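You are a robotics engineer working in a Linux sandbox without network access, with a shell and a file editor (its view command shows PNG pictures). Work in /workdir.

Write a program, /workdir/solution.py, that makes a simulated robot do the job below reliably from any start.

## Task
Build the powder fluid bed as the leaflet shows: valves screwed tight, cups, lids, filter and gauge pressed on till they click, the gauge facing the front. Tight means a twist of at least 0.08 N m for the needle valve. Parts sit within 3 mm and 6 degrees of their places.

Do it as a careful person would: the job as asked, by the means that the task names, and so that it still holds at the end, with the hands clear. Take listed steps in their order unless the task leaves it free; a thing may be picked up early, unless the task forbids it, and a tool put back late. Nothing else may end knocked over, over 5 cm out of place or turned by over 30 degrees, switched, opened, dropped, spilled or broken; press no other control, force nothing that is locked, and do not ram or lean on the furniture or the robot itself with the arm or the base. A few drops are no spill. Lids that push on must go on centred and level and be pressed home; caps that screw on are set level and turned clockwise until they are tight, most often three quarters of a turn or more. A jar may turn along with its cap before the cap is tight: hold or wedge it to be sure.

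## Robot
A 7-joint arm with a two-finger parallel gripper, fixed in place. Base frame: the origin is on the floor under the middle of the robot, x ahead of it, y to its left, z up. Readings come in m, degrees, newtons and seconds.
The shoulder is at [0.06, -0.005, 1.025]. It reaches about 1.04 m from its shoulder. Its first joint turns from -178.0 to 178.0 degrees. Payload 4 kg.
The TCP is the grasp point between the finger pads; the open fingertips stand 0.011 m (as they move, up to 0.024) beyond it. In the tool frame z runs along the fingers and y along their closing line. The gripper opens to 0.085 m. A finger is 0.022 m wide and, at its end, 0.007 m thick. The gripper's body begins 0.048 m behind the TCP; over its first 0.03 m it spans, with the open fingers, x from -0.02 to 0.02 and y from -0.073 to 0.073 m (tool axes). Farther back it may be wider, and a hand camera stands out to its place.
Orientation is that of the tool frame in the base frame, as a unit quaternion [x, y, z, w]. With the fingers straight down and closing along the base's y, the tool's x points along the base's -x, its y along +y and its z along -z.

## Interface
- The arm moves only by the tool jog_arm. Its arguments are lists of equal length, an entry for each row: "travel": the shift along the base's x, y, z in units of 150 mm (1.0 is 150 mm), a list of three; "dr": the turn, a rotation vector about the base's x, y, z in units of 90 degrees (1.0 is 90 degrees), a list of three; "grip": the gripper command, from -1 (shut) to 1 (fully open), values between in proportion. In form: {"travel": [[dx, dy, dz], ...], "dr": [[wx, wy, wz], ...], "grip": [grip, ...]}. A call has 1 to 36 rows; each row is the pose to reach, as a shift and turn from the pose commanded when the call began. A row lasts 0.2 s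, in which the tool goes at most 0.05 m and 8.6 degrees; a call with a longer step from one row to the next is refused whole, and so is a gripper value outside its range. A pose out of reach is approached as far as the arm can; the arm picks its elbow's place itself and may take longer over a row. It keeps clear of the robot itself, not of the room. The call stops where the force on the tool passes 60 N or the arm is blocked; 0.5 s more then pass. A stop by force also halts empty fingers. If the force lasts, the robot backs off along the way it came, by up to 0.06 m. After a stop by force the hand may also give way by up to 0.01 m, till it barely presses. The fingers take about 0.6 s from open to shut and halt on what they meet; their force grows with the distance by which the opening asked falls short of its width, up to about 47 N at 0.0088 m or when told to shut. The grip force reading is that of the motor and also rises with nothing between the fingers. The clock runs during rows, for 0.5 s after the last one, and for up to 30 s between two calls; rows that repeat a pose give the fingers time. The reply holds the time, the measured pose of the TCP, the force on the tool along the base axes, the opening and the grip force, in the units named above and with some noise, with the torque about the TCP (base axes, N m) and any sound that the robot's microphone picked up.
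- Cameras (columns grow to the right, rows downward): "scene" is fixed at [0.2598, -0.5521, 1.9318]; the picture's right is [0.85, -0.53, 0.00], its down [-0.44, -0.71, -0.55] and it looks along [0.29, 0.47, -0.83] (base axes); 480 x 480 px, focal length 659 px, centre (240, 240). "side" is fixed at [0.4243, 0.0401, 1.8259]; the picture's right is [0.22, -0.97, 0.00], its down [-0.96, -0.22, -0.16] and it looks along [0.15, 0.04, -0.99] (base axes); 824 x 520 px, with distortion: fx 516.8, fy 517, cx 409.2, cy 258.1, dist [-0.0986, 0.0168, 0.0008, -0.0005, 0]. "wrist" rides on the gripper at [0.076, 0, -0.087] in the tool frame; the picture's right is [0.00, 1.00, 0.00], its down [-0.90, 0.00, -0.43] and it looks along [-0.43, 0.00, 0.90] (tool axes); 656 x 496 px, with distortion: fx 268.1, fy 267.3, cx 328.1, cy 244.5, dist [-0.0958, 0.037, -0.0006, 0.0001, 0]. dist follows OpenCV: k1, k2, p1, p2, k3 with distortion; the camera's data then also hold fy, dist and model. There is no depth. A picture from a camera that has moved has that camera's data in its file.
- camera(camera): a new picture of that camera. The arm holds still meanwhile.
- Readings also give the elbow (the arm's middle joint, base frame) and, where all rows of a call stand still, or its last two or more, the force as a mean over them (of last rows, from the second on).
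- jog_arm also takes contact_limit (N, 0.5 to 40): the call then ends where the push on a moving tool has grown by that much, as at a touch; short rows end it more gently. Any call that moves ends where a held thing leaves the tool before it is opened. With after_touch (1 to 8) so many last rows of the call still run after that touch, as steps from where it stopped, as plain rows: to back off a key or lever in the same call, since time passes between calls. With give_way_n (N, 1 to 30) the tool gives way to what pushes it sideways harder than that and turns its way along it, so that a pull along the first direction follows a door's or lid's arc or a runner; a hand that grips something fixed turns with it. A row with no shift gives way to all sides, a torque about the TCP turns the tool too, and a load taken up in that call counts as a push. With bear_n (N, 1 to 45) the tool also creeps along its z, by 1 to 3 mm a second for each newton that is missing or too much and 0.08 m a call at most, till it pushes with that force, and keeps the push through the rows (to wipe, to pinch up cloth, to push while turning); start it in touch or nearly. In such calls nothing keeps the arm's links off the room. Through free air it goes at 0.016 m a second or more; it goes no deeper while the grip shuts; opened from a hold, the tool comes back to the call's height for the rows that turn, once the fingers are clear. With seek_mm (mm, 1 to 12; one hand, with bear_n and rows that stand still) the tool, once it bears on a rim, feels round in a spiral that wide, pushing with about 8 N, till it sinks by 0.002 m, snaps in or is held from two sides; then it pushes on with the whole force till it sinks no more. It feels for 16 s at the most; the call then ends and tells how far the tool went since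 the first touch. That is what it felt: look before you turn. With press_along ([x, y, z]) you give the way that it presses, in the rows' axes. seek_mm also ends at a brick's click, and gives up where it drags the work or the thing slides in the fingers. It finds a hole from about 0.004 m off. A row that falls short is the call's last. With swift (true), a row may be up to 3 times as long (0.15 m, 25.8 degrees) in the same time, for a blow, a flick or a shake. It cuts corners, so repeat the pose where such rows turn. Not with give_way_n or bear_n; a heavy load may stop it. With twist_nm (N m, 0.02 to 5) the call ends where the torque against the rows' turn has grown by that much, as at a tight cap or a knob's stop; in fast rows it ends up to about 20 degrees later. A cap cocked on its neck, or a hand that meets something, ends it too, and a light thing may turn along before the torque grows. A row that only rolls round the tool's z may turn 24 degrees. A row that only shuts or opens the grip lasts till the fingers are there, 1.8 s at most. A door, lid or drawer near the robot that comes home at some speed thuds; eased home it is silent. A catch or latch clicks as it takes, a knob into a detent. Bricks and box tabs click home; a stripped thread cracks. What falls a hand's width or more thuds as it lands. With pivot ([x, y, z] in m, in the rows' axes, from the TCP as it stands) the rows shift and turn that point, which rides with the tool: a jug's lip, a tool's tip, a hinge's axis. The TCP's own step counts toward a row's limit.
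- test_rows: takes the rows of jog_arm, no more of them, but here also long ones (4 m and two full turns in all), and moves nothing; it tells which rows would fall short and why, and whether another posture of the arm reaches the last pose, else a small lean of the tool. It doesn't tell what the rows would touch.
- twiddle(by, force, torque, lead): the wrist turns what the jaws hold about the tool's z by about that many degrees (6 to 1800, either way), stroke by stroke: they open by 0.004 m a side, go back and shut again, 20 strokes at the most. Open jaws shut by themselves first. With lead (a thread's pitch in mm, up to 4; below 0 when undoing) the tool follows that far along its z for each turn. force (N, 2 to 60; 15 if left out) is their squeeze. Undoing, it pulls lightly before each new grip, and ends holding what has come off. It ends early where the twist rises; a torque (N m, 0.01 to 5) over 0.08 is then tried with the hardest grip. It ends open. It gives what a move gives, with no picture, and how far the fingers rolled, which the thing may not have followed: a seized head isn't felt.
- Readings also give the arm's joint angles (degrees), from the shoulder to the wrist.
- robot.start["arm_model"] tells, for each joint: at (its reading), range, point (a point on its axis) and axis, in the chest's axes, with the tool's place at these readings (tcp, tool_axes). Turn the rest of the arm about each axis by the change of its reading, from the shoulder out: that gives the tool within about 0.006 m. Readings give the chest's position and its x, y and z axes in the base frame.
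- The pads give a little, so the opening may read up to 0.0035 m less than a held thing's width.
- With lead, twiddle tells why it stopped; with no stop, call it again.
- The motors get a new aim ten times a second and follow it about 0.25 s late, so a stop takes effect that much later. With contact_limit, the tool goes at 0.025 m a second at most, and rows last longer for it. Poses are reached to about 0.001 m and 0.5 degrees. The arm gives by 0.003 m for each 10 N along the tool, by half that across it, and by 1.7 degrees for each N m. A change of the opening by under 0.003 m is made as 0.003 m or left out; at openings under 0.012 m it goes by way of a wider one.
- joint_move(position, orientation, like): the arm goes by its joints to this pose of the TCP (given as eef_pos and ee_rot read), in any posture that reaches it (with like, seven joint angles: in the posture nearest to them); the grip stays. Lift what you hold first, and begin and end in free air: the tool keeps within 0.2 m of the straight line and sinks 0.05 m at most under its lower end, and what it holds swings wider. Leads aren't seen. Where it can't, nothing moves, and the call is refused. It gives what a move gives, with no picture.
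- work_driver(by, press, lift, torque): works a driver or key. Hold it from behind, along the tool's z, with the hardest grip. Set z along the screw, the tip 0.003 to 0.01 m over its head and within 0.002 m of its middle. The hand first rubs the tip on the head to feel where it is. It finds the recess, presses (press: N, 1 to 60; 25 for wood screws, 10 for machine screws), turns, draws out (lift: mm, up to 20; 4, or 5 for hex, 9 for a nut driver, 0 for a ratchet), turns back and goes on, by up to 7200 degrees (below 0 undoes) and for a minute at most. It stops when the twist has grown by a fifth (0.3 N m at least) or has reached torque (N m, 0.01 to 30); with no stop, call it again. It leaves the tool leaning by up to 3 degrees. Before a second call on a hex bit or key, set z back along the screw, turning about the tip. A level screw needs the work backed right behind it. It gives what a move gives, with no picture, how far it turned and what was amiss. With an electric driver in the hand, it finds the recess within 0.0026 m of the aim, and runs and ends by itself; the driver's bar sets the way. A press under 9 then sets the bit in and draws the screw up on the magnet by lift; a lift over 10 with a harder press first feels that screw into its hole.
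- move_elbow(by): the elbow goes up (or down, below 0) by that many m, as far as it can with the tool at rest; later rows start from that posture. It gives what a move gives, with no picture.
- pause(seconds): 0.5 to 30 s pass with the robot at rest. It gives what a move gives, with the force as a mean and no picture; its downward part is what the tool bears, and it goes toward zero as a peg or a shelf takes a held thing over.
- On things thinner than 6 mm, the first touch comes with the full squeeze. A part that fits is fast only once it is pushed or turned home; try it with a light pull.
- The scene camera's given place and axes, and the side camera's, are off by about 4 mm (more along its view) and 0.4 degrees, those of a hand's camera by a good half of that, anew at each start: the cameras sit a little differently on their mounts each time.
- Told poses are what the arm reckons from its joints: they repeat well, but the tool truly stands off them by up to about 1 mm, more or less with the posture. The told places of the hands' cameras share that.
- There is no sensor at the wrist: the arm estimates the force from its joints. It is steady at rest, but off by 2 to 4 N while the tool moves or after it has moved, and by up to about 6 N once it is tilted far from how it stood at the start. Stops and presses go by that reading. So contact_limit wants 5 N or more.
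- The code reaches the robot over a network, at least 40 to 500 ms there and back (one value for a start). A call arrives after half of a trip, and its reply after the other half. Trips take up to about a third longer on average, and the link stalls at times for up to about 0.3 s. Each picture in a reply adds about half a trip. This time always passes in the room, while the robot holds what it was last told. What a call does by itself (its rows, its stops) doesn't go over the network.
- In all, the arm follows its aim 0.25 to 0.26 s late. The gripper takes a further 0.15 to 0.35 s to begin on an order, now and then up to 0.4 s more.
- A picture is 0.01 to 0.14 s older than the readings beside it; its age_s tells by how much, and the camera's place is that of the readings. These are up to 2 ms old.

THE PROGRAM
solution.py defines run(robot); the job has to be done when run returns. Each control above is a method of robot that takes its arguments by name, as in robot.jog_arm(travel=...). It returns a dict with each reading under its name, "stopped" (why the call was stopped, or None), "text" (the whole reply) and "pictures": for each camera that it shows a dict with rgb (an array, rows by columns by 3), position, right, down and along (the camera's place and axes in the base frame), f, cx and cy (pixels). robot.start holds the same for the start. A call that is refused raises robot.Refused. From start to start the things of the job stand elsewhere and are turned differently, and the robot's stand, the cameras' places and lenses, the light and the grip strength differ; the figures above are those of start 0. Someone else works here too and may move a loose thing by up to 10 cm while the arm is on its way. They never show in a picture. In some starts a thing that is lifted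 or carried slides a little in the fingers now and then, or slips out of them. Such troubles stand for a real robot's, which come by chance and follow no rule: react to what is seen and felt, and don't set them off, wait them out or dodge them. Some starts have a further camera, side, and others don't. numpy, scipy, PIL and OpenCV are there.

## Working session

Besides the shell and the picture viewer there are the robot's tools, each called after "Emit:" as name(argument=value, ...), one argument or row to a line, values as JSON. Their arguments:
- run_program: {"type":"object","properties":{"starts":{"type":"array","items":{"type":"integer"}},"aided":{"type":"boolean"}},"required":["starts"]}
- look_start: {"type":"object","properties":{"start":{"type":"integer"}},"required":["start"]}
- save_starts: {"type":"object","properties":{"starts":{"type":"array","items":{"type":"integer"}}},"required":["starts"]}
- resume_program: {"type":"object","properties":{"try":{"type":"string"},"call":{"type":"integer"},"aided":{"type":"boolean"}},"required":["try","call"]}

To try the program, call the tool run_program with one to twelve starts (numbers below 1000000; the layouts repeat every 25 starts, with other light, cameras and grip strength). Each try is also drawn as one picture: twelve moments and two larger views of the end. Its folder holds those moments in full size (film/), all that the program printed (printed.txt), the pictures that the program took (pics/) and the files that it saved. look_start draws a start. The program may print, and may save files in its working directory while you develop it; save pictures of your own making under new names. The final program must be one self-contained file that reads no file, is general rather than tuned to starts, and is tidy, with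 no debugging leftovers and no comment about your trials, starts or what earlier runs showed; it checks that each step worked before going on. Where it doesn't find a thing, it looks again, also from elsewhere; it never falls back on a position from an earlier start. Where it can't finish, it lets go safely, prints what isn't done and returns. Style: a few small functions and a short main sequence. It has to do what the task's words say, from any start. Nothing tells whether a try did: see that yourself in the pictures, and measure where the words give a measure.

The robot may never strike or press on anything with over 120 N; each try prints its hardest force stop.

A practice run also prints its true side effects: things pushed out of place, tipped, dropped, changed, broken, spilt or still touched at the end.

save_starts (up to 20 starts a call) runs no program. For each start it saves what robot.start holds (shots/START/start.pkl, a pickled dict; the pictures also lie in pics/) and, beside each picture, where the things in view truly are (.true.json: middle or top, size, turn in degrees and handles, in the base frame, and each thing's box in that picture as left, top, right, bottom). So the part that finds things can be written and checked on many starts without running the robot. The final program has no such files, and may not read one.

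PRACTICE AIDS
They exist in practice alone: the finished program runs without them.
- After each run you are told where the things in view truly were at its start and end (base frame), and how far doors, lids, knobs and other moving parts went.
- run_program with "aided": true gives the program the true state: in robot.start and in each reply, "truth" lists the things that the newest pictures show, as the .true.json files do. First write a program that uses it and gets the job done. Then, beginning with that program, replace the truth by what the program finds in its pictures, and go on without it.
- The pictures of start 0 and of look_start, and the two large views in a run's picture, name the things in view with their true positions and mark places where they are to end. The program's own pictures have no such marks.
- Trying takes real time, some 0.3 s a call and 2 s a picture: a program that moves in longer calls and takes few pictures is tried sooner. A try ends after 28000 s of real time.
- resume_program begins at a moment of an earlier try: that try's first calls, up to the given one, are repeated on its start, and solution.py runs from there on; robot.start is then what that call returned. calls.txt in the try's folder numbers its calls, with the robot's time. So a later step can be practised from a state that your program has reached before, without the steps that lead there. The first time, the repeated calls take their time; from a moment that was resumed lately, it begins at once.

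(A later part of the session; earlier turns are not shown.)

View /workdir/v/a.png

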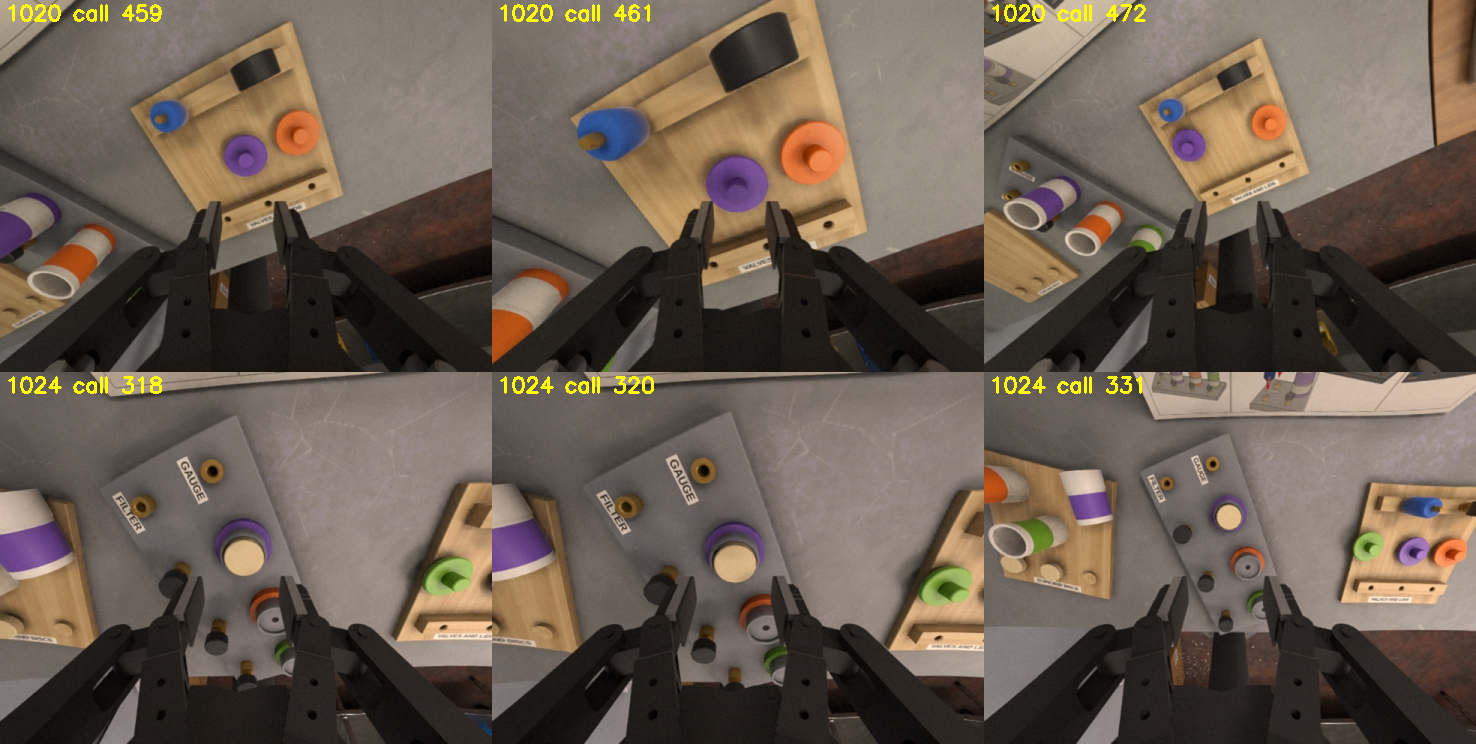

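Emit:
run_program(
  starts=[1015,1016,1017,1018,1019,1021,1022,1023],
)

```text
start 1015: the program ran to its end; ended at 1121 s after 572 calls; force stops 0; side effects: none; picture: runs/035_start1015/film.png
truly, at the start (base frame, m): fluid bed base middle [0.754, -0.02, 0.765], turned -97.0 degrees; porous disc middle [0.612, 0.355, 0.763], turned 9.0 degrees; porous disc middle [0.623, 0.29, 0.763], turned 9.0 degrees; porous disc middle [0.633, 0.224, 0.763], turned 9.0 degrees; powder cup middle [0.755, 0.223, 0.777], turned -75.0 degrees; cup lid middle [0.689, -0.314, 0.765], turned -96.0 degrees; needle valve middle [0.597, -0.264, 0.767], turned -151.0 degrees; powder cup middle [0.747, 0.371, 0.788], turned -81.0 degrees; cup lid middle [0.683, -0.379, 0.765], turned -96.0 degrees; needle valve middle [0.62, -0.306, 0.772], turned -96.0 degrees; powder cup middle [0.698, 0.302, 0.788], turned -81.0 degrees; cup lid middle [0.696, -0.248, 0.765], turned -96.0 degrees; needle valve middle [0.614, -0.366, 0.772], turned -96.0 degrees; air gauge middle [0.762, -0.366, 0.787], turned -96.0 degrees; air filter middle [0.772, -0.277, 0.788], turned -96.0 degrees; cup and disc board middle [0.69, 0.3, 0.749], turned -81.0 degrees
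truly, at the end (base frame, m): fluid bed base middle [0.753, -0.021, 0.765], turned -97.0 degrees; porous disc middle [0.779, -0.055, 0.791], turned -39.0 degrees; porous disc middle [0.789, 0.03, 0.791], turned -16.0 degrees; porous disc middle [0.768, -0.139, 0.791], turned 20.0 degrees; powder cup middle [0.789, 0.03, 0.81], turned 149.0 degrees; cup lid middle [0.789, 0.03, 0.853], turned -52.0 degrees; needle valve middle [0.699, -0.13, 0.783], turned 83.0 degrees; powder cup middle [0.779, -0.055, 0.81], turned -123.0 degrees; cup lid middle [0.779, -0.055, 0.853], turned -77.0 degrees; needle valve middle [0.72, 0.038, 0.783], turned -51.0 degrees; powder cup middle [0.769, -0.139, 0.81], turned -114.0 degrees; cup lid middle [0.769, -0.139, 0.853], turned -85.0 degrees; needle valve middle [0.71, -0.046, 0.783], turned -62.0 degrees; air gauge middle [0.803, 0.102, 0.799], turned -96.0 degrees; air filter middle [0.734, 0.11, 0.8], turned -73.0 degrees
The fluid bed is built.

start 1016: the program ran to its end; ended at 1161 s after 626 calls; force stops 0; side effects: none; picture: runs/035_start1016/film.png
truly, at the start (base frame, m): fluid bed base middle [0.634, 0.142, 0.765], turned -77.0 degrees; porous disc middle [0.592, 0.53, 0.763], turned -4.0 degrees; porous disc middle [0.587, 0.464, 0.763], turned -4.0 degrees; porous disc middle [0.582, 0.398, 0.763], turned -4.0 degrees; powder cup middle [0.718, 0.395, 0.788], turned -94.0 degrees; cup lid middle [0.645, -0.15, 0.765], turned -88.0 degrees; needle valve middle [0.573, -0.093, 0.772], turned -88.0 degrees; powder cup middle [0.727, 0.515, 0.788], turned -94.0 degrees; cup lid middle [0.648, -0.216, 0.765], turned -88.0 degrees; needle valve middle [0.603, -0.172, 0.765], turned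 -13.0 degrees; powder cup middle [0.663, 0.459, 0.788], turned -94.0 degrees; cup lid middle [0.642, -0.084, 0.765], turned -88.0 degrees; needle valve middle [0.578, -0.213, 0.772], turned -88.0 degrees; air gauge middle [0.707, -0.211, 0.784], turned 89.0 degrees; air filter middle [0.721, -0.101, 0.788], turned -88.0 degrees; cup and disc board middle [0.655, 0.459, 0.749], turned -94.0 degrees
truly, at the end (base frame, m): fluid bed base middle [0.634, 0.14, 0.765], turned -77.0 degrees; porous disc middle [0.689, 0.035, 0.791], turned -54.0 degrees; porous disc middle [0.67, 0.117, 0.791], turned -35.0 degrees; porous disc middle [0.651, 0.201, 0.791], turned -40.0 degrees; powder cup middle [0.651, 0.201, 0.81], turned -105.0 degrees; cup lid middle [0.651, 0.201, 0.853], turned -61.0 degrees; needle valve middle [0.602, 0.102, 0.783], turned -72.0 degrees; powder cup middle [0.67, 0.118, 0.81], turned -120.0 degrees; cup lid middle [0.67, 0.118, 0.853], turned -50.0 degrees; needle valve middle [0.621, 0.019, 0.783], turned -107.0 degrees; powder cup middle [0.689, 0.035, 0.81], turned -138.0 degrees; cup lid middle [0.689, 0.035, 0.853], turned -63.0 degrees; needle valve middle [0.583, 0.185, 0.783], turned -47.0 degrees; air gauge middle [0.64, 0.273, 0.799], turned -77.0 degrees; air filter middle [0.571, 0.257, 0.8], turned -60.0 degrees; valve and lid board middle [0.643, -0.149, 0.753], turned -88.0 degrees
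The fluid bed is built.

start 1017: the program ran to its end; ended at 1099 s after 562 calls; force stops 0; side effects: none; picture: runs/035_start1017/film.png
truly, at the start (base frame, m): fluid bed base middle [0.674, 0.056, 0.765], turned -89.0 degrees; porous disc middle [0.57, 0.405, 0.763], turned 15.0 degrees; porous disc middle [0.587, 0.342, 0.763], turned 15.0 degrees; porous disc middle [0.604, 0.278, 0.763], turned 15.0 degrees; powder cup middle [0.734, 0.319, 0.788], turned -75.0 degrees; cup lid middle [0.621, -0.236, 0.765], turned -96.0 degrees; needle valve middle [0.557, -0.169, 0.772], turned -96.0 degrees; powder cup middle [0.719, 0.414, 0.777], turned -94.0 degrees; cup lid middle [0.614, -0.302, 0.765], turned -96.0 degrees; needle valve middle [0.525, -0.239, 0.768], turned 125.0 degrees; powder cup middle [0.661, 0.361, 0.788], turned -75.0 degrees; cup lid middle [0.628, -0.17, 0.765], turned -96.0 degrees; needle valve middle [0.545, -0.288, 0.772], turned -96.0 degrees; air gauge middle [0.693, -0.289, 0.787], turned -96.0 degrees; air filter middle [0.703, -0.199, 0.788], turned -96.0 degrees; valve and lid board middle [0.619, -0.236, 0.753], turned -96.0 degrees
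truly, at the end (base frame, m): fluid bed base middle [0.671, 0.055, 0.765], turned -89.0 degrees; porous disc middle [0.703, -0.059, 0.791], turned -6.0 degrees; porous disc middle [0.702, 0.026, 0.791], turned 17.0 degrees; porous disc middle [0.7, 0.111, 0.791], turned 5.0 degrees; powder cup middle [0.7, 0.111, 0.81], turned -80.0 degrees; cup lid middle [0.7, 0.111, 0.853], turned -59.0 degrees; needle valve middle [0.632, 0.024, 0.783], turned -79.0 degrees; powder cup middle [0.702, 0.026, 0.81], turned 115.0 degrees; cup lid middle [0.702, 0.026, 0.853], turned -61.0 degrees; needle valve middle [0.634, -0.061, 0.783], turned 140.0 degrees; powder cup middle [0.704, -0.059, 0.81], turned -95.0 degrees; cup lid middle [0.704, -0.059, 0.853], turned -75.0 degrees; needle valve middle [0.63, 0.109, 0.783], turned -60.0 degrees; air gauge middle [0.703, 0.184, 0.799], turned -89.0 degrees; air filter middle [0.633, 0.183, 0.8], turned -65.0 degrees; valve and lid board middle [0.618, -0.236, 0.753], turned -96.0 degrees
The fluid bed is built.

start 1018: the program ran to its end; ended at 1152 s after 550 calls; force stops 0; side effects: none; picture: runs/035_start1018/film.png
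truly, at the start (base frame, m): fluid bed base middle [0.579, 0.094, 0.765], turned 161.0 degrees; porous disc middle [0.466, 0.439, 0.763], turned 2.0 degrees; porous disc middle [0.467, 0.373, 0.763], turned 2.0 degrees; porous disc middle [0.469, 0.307, 0.763], turned 2.0 degrees; powder cup middle [0.605, 0.316, 0.788], turned -88.0 degrees; cup lid middle [0.562, -0.28, 0.765], turned -126.0 degrees; needle valve middle [0.541, -0.19, 0.772], turned -126.0 degrees; powder cup middle [0.602, 0.436, 0.788], turned -88.0 degrees; cup lid middle [0.523, -0.333, 0.765], turned -126.0 degrees; needle valve middle [0.506, -0.238, 0.772], turned -126.0 degrees; powder cup middle [0.543, 0.375, 0.788], turned -88.0 degrees; cup lid middle [0.601, -0.226, 0.765], turned -126.0 degrees; needle valve middle [0.47, -0.287, 0.772], turned -126.0 degrees; air gauge middle [0.599, -0.362, 0.787], turned -126.0 degrees; air filter middle [0.652, -0.289, 0.788], turned -126.0 degrees; fluid bed leaflet middle [0.874, 0.073, 0.873], turned -92.0 degrees
truly, at the end (base frame, m): fluid bed base middle [0.579, 0.094, 0.765], turned 162.0 degrees; porous disc middle [0.46, 0.101, 0.791], turned -50.0 degrees; porous disc middle [0.621, 0.048, 0.791], turned -25.0 degrees; porous disc middle [0.541, 0.074, 0.791], turned -3.0 degrees; powder cup middle [0.621, 0.048, 0.81], turned -109.0 degrees; cup lid middle [0.621, 0.048, 0.853], turned -102.0 degrees; needle valve middle [0.482, 0.168, 0.783], turned -85.0 degrees; powder cup middle [0.541, 0.075, 0.81], turned -106.0 degrees; cup lid middle [0.541, 0.075, 0.853], turned -64.0 degrees; needle valve middle [0.643, 0.114, 0.783], turned -92.0 degrees; powder cup middle [0.46, 0.102, 0.81], turned -118.0 degrees; cup lid middle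 [0.46, 0.102, 0.853], turned -83.0 degrees; needle valve middle [0.563, 0.141, 0.783], turned -79.0 degrees; air gauge middle [0.689, 0.02, 0.799], turned 162.0 degrees; air filter middle [0.711, 0.086, 0.8], turned -89.0 degrees; valve and lid board middle [0.561, -0.278, 0.753], turned -126.0 degrees
The fluid bed is built.

start 1019: the program ran to its end; ended at 1140 s after 587 calls; force stops 0; side effects: none; picture: runs/035_start1019/film.png
truly, at the start (base frame, m): fluid bed base middle [0.623, -0.02, 0.765], turned 139.0 degrees; porous disc middle [0.564, 0.381, 0.763], turned -13.0 degrees; porous disc middle [0.55, 0.317, 0.763], turned -13.0 degrees; porous disc middle [0.535, 0.253, 0.763], turned -13.0 degrees; powder cup middle [0.669, 0.212, 0.777], turned 130.0 degrees; cup lid middle [0.632, -0.321, 0.765], turned -90.0 degrees; needle valve middle [0.562, -0.261, 0.772], turned -90.0 degrees; powder cup middle [0.696, 0.346, 0.788], turned -103.0 degrees; cup lid middle [0.633, -0.387, 0.765], turned -90.0 degrees; needle valve middle [0.562, -0.321, 0.772], turned -90.0 degrees; powder cup middle [0.624, 0.3, 0.788], turned -103.0 degrees; cup lid middle [0.632, -0.255, 0.765], turned -90.0 degrees; needle valve middle [0.563, -0.381, 0.772], turned -90.0 degrees; air gauge middle [0.9, -0.423, 0.75], turned -81.0 degrees; air filter middle [0.71, -0.276, 0.788], turned -90.0 degrees; valve and lid board middle [0.63, -0.321, 0.753], turned -90.0 degrees
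truly, at the end (base frame, m): fluid bed base middle [0.623, -0.021, 0.765], turned 139.0 degrees; porous disc middle [0.516, 0.031, 0.791], turned -17.0 degrees; porous disc middle [0.58, -0.024, 0.791], turned -33.0 degrees; porous disc middle [0.645, -0.08, 0.791], turned -48.0 degrees; powder cup middle [0.645, -0.08, 0.81], turned -77.0 degrees; cup lid middle [0.645, -0.08, 0.853], turned -77.0 degrees; needle valve middle [0.691, -0.027, 0.783], turned -70.0 degrees; powder cup middle [0.581, -0.024, 0.81], turned -125.0 degrees; cup lid middle [0.581, -0.024, 0.853], turned -34.0 degrees; needle valve middle [0.562, 0.084, 0.783], turned -43.0 degrees; powder cup middle [0.516, 0.031, 0.81], turned -126.0 degrees; cup lid middle [0.516, 0.031, 0.853], turned -51.0 degrees; needle valve middle [0.627, 0.029, 0.783], turned -46.0 degrees; air gauge middle [0.697, -0.131, 0.799], turned 140.0 degrees; air filter middle [0.743, -0.078, 0.8], turned -80.0 degrees; cup and disc board middle [0.616, 0.302, 0.749], turned -103.0 degrees
The fluid bed is built.

start 1021: the program ran to its end; ended at 1224 s after 560 calls; force stops 0; side effects: none; picture: runs/035_start1021/film.png
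truly, at the start (base frame, m): fluid bed base middle [0.565, -0.028, 0.765], turned 137.0 degrees; porous disc middle [0.496, 0.331, 0.763], turned 20.0 degrees; porous disc middle [0.519, 0.269, 0.763], turned 20.0 degrees; porous disc middle [0.542, 0.207, 0.763], turned 20.0 degrees; powder cup middle [0.666, 0.283, 0.777], turned 107.0 degrees; cup lid middle [0.57, -0.336, 0.765], turned -74.0 degrees; needle valve middle [0.486, -0.298, 0.772], turned -74.0 degrees; powder cup middle [0.632, 0.39, 0.777], turned -48.0 degrees; cup lid middle [0.589, -0.399, 0.765], turned -74.0 degrees; needle valve middle [0.503, -0.356, 0.772], turned -74.0 degrees; powder cup middle [0.59, 0.295, 0.788], turned -70.0 degrees; cup lid middle [0.551, -0.273, 0.765], turned -74.0 degrees; needle valve middle [0.52, -0.413, 0.772], turned -74.0 degrees; air gauge middle [0.657, -0.357, 0.787], turned -74.0 degrees; air filter middle [0.632, -0.271, 0.788], turned -74.0 degrees; cup and disc board middle [0.583, 0.292, 0.749], turned -70.0 degrees
truly, at the end (base frame, m): fluid bed base middle [0.565, -0.029, 0.765], turned 137.0 degrees; porous disc middle [0.522, -0.03, 0.791], turned -4.0 degrees; porous disc middle [0.585, -0.088, 0.791], turned -25.0 degrees; porous disc middle [0.461, 0.027, 0.791], turned -9.0 degrees; powder cup middle [0.585, -0.089, 0.81], turned 83.0 degrees; cup lid middle [0.585, -0.089, 0.853], turned -60.0 degrees; needle valve middle [0.508, 0.079, 0.783], turned -17.0 degrees; powder cup middle [0.522, -0.031, 0.81], turned -138.0 degrees; cup lid middle [0.522, -0.031, 0.853], turned -26.0 degrees; needle valve middle [0.632, -0.037, 0.783], turned -27.0 degrees; powder cup middle [0.46, 0.027, 0.81], turned -91.0 degrees; cup lid middle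 [0.46, 0.027, 0.853], turned -53.0 degrees; needle valve middle [0.57, 0.021, 0.783], turned -31.0 degrees; air gauge middle [0.634, -0.142, 0.799], turned 137.0 degrees; air filter middle [0.682, -0.091, 0.8], turned -48.0 degrees; fluid bed leaflet middle [0.878, -0.065, 0.873], turned -92.0 degrees
The fluid bed is built.

start 1022: the program ran to its end; ended at 1107 s after 603 calls; force stops 0; side effects: none; picture: runs/035_start1022/film.png
truly, at the start (base frame, m): fluid bed base middle [0.627, -0.002, 0.765], turned -46.0 degrees; porous disc middle [0.53, 0.389, 0.763], turned -5.0 degrees; porous disc middle [0.524, 0.323, 0.763], turned -5.0 degrees; porous disc middle [0.518, 0.257, 0.763], turned -5.0 degrees; powder cup middle [0.663, 0.295, 0.777], turned 70.0 degrees; cup lid middle [0.597, -0.339, 0.765], turned -81.0 degrees; needle valve middle [0.518, -0.29, 0.772], turned -81.0 degrees; powder cup middle [0.665, 0.37, 0.788], turned -95.0 degrees; cup lid middle [0.607, -0.404, 0.765], turned -81.0 degrees; needle valve middle [0.527, -0.349, 0.772], turned -81.0 degrees; powder cup middle [0.587, 0.318, 0.777], turned 165.0 degrees; cup lid middle [0.586, -0.273, 0.765], turned -81.0 degrees; needle valve middle [0.537, -0.409, 0.772], turned -81.0 degrees; air gauge middle [0.681, -0.371, 0.787], turned -81.0 degrees; air filter middle [0.667, -0.282, 0.788], turned -81.0 degrees; valve and lid board middle [0.595, -0.339, 0.753], turned -81.0 degrees
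truly, at the end (base frame, m): fluid bed base middle [0.627, -0.003, 0.765], turned -46.0 degrees; porous disc middle [0.669, -0.003, 0.791], turned -53.0 degrees; porous disc middle [0.729, -0.064, 0.791], turned -12.0 degrees; porous disc middle [0.61, 0.058, 0.791], turned -48.0 degrees; powder cup middle [0.61, 0.057, 0.81], turned -67.0 degrees; cup lid middle [0.61, 0.057, 0.853], turned -55.0 degrees; needle valve middle [0.619, -0.052, 0.783], turned -49.0 degrees; powder cup middle [0.669, -0.004, 0.81], turned -151.0 degrees; cup lid middle [0.669, -0.004, 0.853], turned -45.0 degrees; needle valve middle [0.678, -0.113, 0.783], turned -62.0 degrees; powder cup middle [0.728, -0.065, 0.81], turned -98.0 degrees; cup lid middle [0.728, -0.065, 0.853], turned -56.0 degrees; needle valve middle [0.56, 0.009, 0.783], turned -41.0 degrees; air gauge middle [0.563, 0.113, 0.799], turned -45.0 degrees; air filter middle [0.513, 0.065, 0.8], turned -31.0 degrees; cup and disc board middle [0.592, 0.317, 0.749], turned -95.0 degrees
The fluid bed is built.

start 1023: the program ran to its end; ended at 1267 s after 580 calls; force stops 0; side effects: none; picture: runs/035_start1023/film.png
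truly, at the start (base frame, m): fluid bed base middle [0.698, 0.032, 0.765], turned -90.0 degrees; porous disc middle [0.571, 0.401, 0.763], turned 1.0 degrees; porous disc middle [0.572, 0.335, 0.763], turned 1.0 degrees; porous disc middle [0.574, 0.269, 0.763], turned 1.0 degrees; powder cup middle [0.705, 0.259, 0.777], turned 100.0 degrees; cup lid middle [0.684, -0.247, 0.765], turned -85.0 degrees; needle valve middle [0.621, -0.194, 0.772], turned -90.0 degrees; powder cup middle [0.707, 0.398, 0.788], turned -89.0 degrees; cup lid middle [0.684, -0.327, 0.765], turned -105.0 degrees; needle valve middle [0.621, -0.254, 0.772], turned -90.0 degrees; powder cup middle [0.648, 0.337, 0.788], turned -89.0 degrees; cup lid middle [0.691, -0.188, 0.765], turned -90.0 degrees; needle valve middle [0.621, -0.314, 0.772], turned -90.0 degrees; air gauge middle [0.723, -0.284, 0.762], turned 102.0 degrees; air filter middle [0.733, -0.208, 0.766], turned 174.0 degrees
truly, at the end (base frame, m): fluid bed base middle [0.697, 0.031, 0.765], turned -90.0 degrees; porous disc middle [0.728, -0.083, 0.791], turned -45.0 degrees; porous disc middle [0.727, 0.001, 0.791], turned -36.0 degrees; porous disc middle [0.727, 0.086, 0.791], turned -32.0 degrees; powder cup middle [0.727, 0.086, 0.81], turned -173.0 degrees; cup lid middle [0.727, 0.086, 0.853], turned -75.0 degrees; needle valve middle [0.657, 0.001, 0.783], turned -52.0 degrees; powder cup middle [0.727, 0.001, 0.81], turned -124.0 degrees; cup lid middle [0.727, 0.001, 0.853], turned -59.0 degrees; needle valve middle [0.657, 0.086, 0.783], turned -46.0 degrees; powder cup middle [0.727, -0.084, 0.81], turned -128.0 degrees; cup lid middle [0.727, -0.084, 0.853], turned -77.0 degrees; needle valve middle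 [0.657, -0.084, 0.783], turned -117.0 degrees; air gauge middle [0.732, 0.159, 0.799], turned -89.0 degrees; air filter middle [0.662, 0.159, 0.8], turned 175.0 degrees; valve and lid board middle [0.689, -0.254, 0.753], turned -90.0 degrees
The fluid bed is built.
```

```bash
cd /workdir; md5sum solution.py runs/03[45]_*/solution.py | cut -d' ' -f1 | sort | uniq -c; grep -h -v "is built" runs/03[45]_*/printed.txt; grep -n -E "^(import|from) " solution.py | tr '\n' ' '; echo; grep -c -E "open\(|pickle|truth" solution.py; grep -n "#" solution.py | grep -v -e "-----" | cut -c1-150; ls runs/035_start1023/film | tail -4; cat > dev/ends.py <<'EOF'
import glob,cv2,numpy as np
ims=[]
for r in sorted(glob.glob('/workdir/runs/03[45]_*')):
    im=cv2.imread(r+'/film.png')[600:1000,120:520]
    ims.append(cv2.putText(im.copy(),r[-4:],(5,22),0,.8,(0,255,255),2))
cv2.imwrite('/workdir/v/b.png',np.vstack([np.hstack(ims[i:i+4]) for i in range(0,16,4)]))
ims=[]
for r in sorted(glob.glob('/workdir/runs/03[45]_*')):
    im=cv2.imread(sorted(glob.glob(r+'/film/*'))[-1]); ims.append(cv2.putText(cv2.resize(im,(400,400)),r[-4:],(5,22),0,.8,(0,255,255),2))
cv2.imwrite('/workdir/v/a.png',np.vstack([np.hstack(ims[i:i+4]) for i in range(0,16,4)]))
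EOF
python3 dev/ends.py
```

```text
     17 59e1af5f7d61d9c3e78b62d62e1c8af5
Trying again: the fingers did not get the purple lid.
Trying again: the fingers did not get the disc.
2:import copy 3:import itertools 4:import re 5:from contextlib import suppress 6:from dataclasses import dataclass, replace 7:from functools import lru_cache 9:import cv2 10:import numpy as np 11:from scipy.spatial.transform import Rotation 
0
315:COLOURS = {  # ranges of hue, saturation and brightness, with the grey of the table as 1
331:GLOSS = 0.38  # black plastic that mirrors the light looks grey
332:CLIPPED = 246  # a channel at this level may hide more red, or the tint of white, cream or wood
611:SURE, LIKELY = 0.72, 0.58  # shares of a thing's outline that the pictures confirm
1174:ROOMS = ((8 * MM, 0), (5 * MM, 0.5), (3 * MM, 1.5))  # room beside each open finger, and its cost
1177:JAWS = {  # a frame whose y is the closing line, the width there, how far past it the fingertips go, and a cost
1189:SET_DOWN = {  # how a part may be set down; discs and lids that are let go aslant drop flat
1193:ENTRY = {"valve": 12, "disc": 4, "cup": 16, "lid": 6, "filter": 12, "gauge": 12}  # how deep a part goes into its seat
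1194:SHORTFALL = {"valve": 4, "disc": 4.5}  # how far over its seat it may be let go, if more than 2 mm
1469:GRIP_PUSH = {"cup": FULL_PUSH, "lid": 22, "filter": 22, "gauge": 22}  # newtons to push with while holding a part
1470:PRESS_SPOTS = {"lid": (11.6, 25), "filter": (55, 12), "gauge": (64.7, 0)}  # height and opening in mm
1471:VALVE_GAP, THREAD = 4 * MM, 1080  # a valve is screwed in by so many m and degrees
1743:PATIENCE = 20  # how many moves and mishaps may pass without another part being mounted
08_806s.png
09_947s.png
10_1108s.png
11_1267s.png
```

View /workdir/v/a.png

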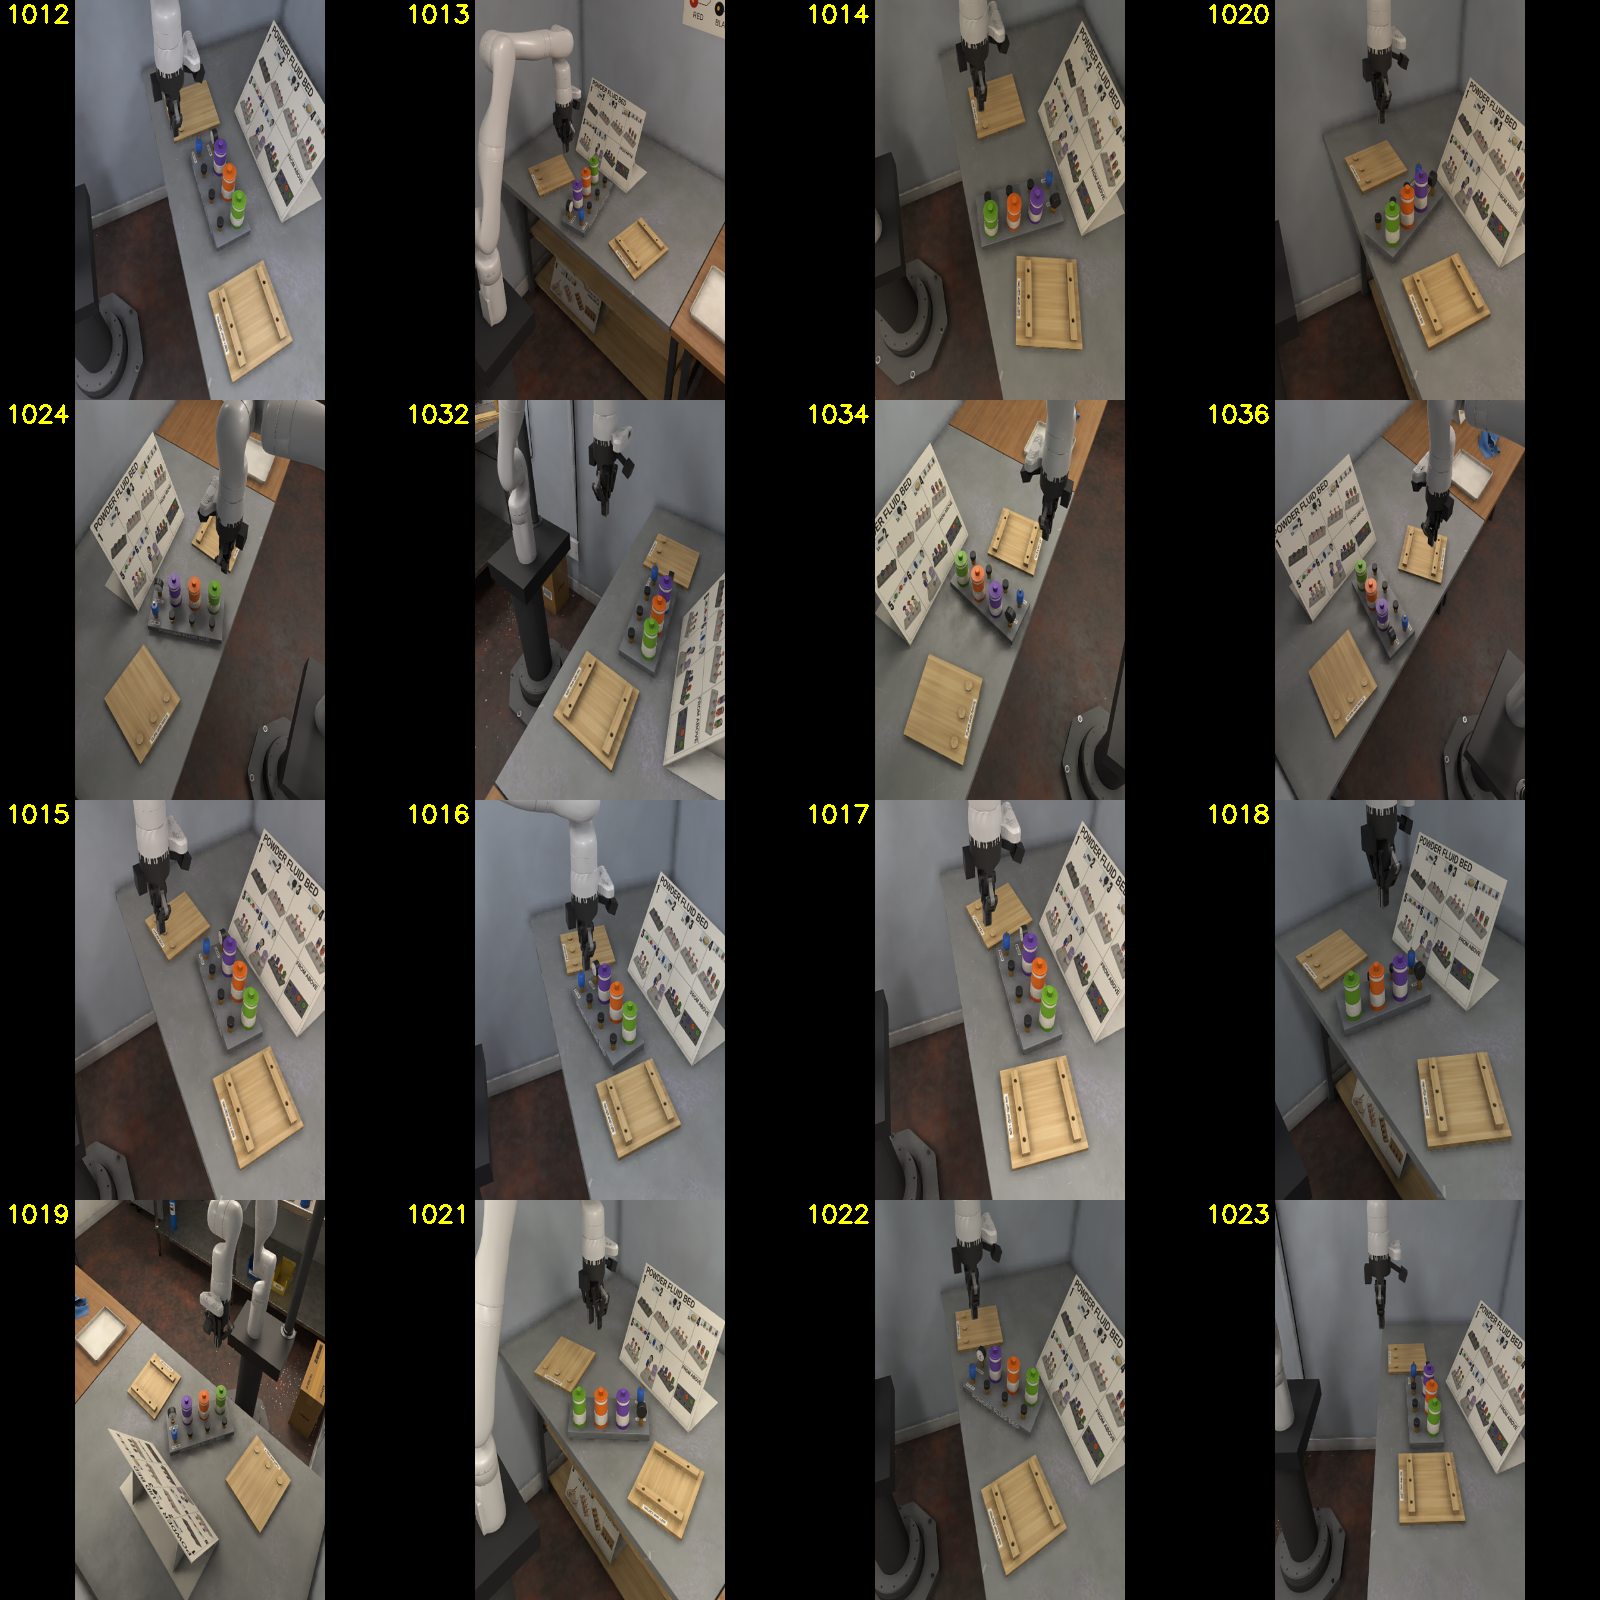

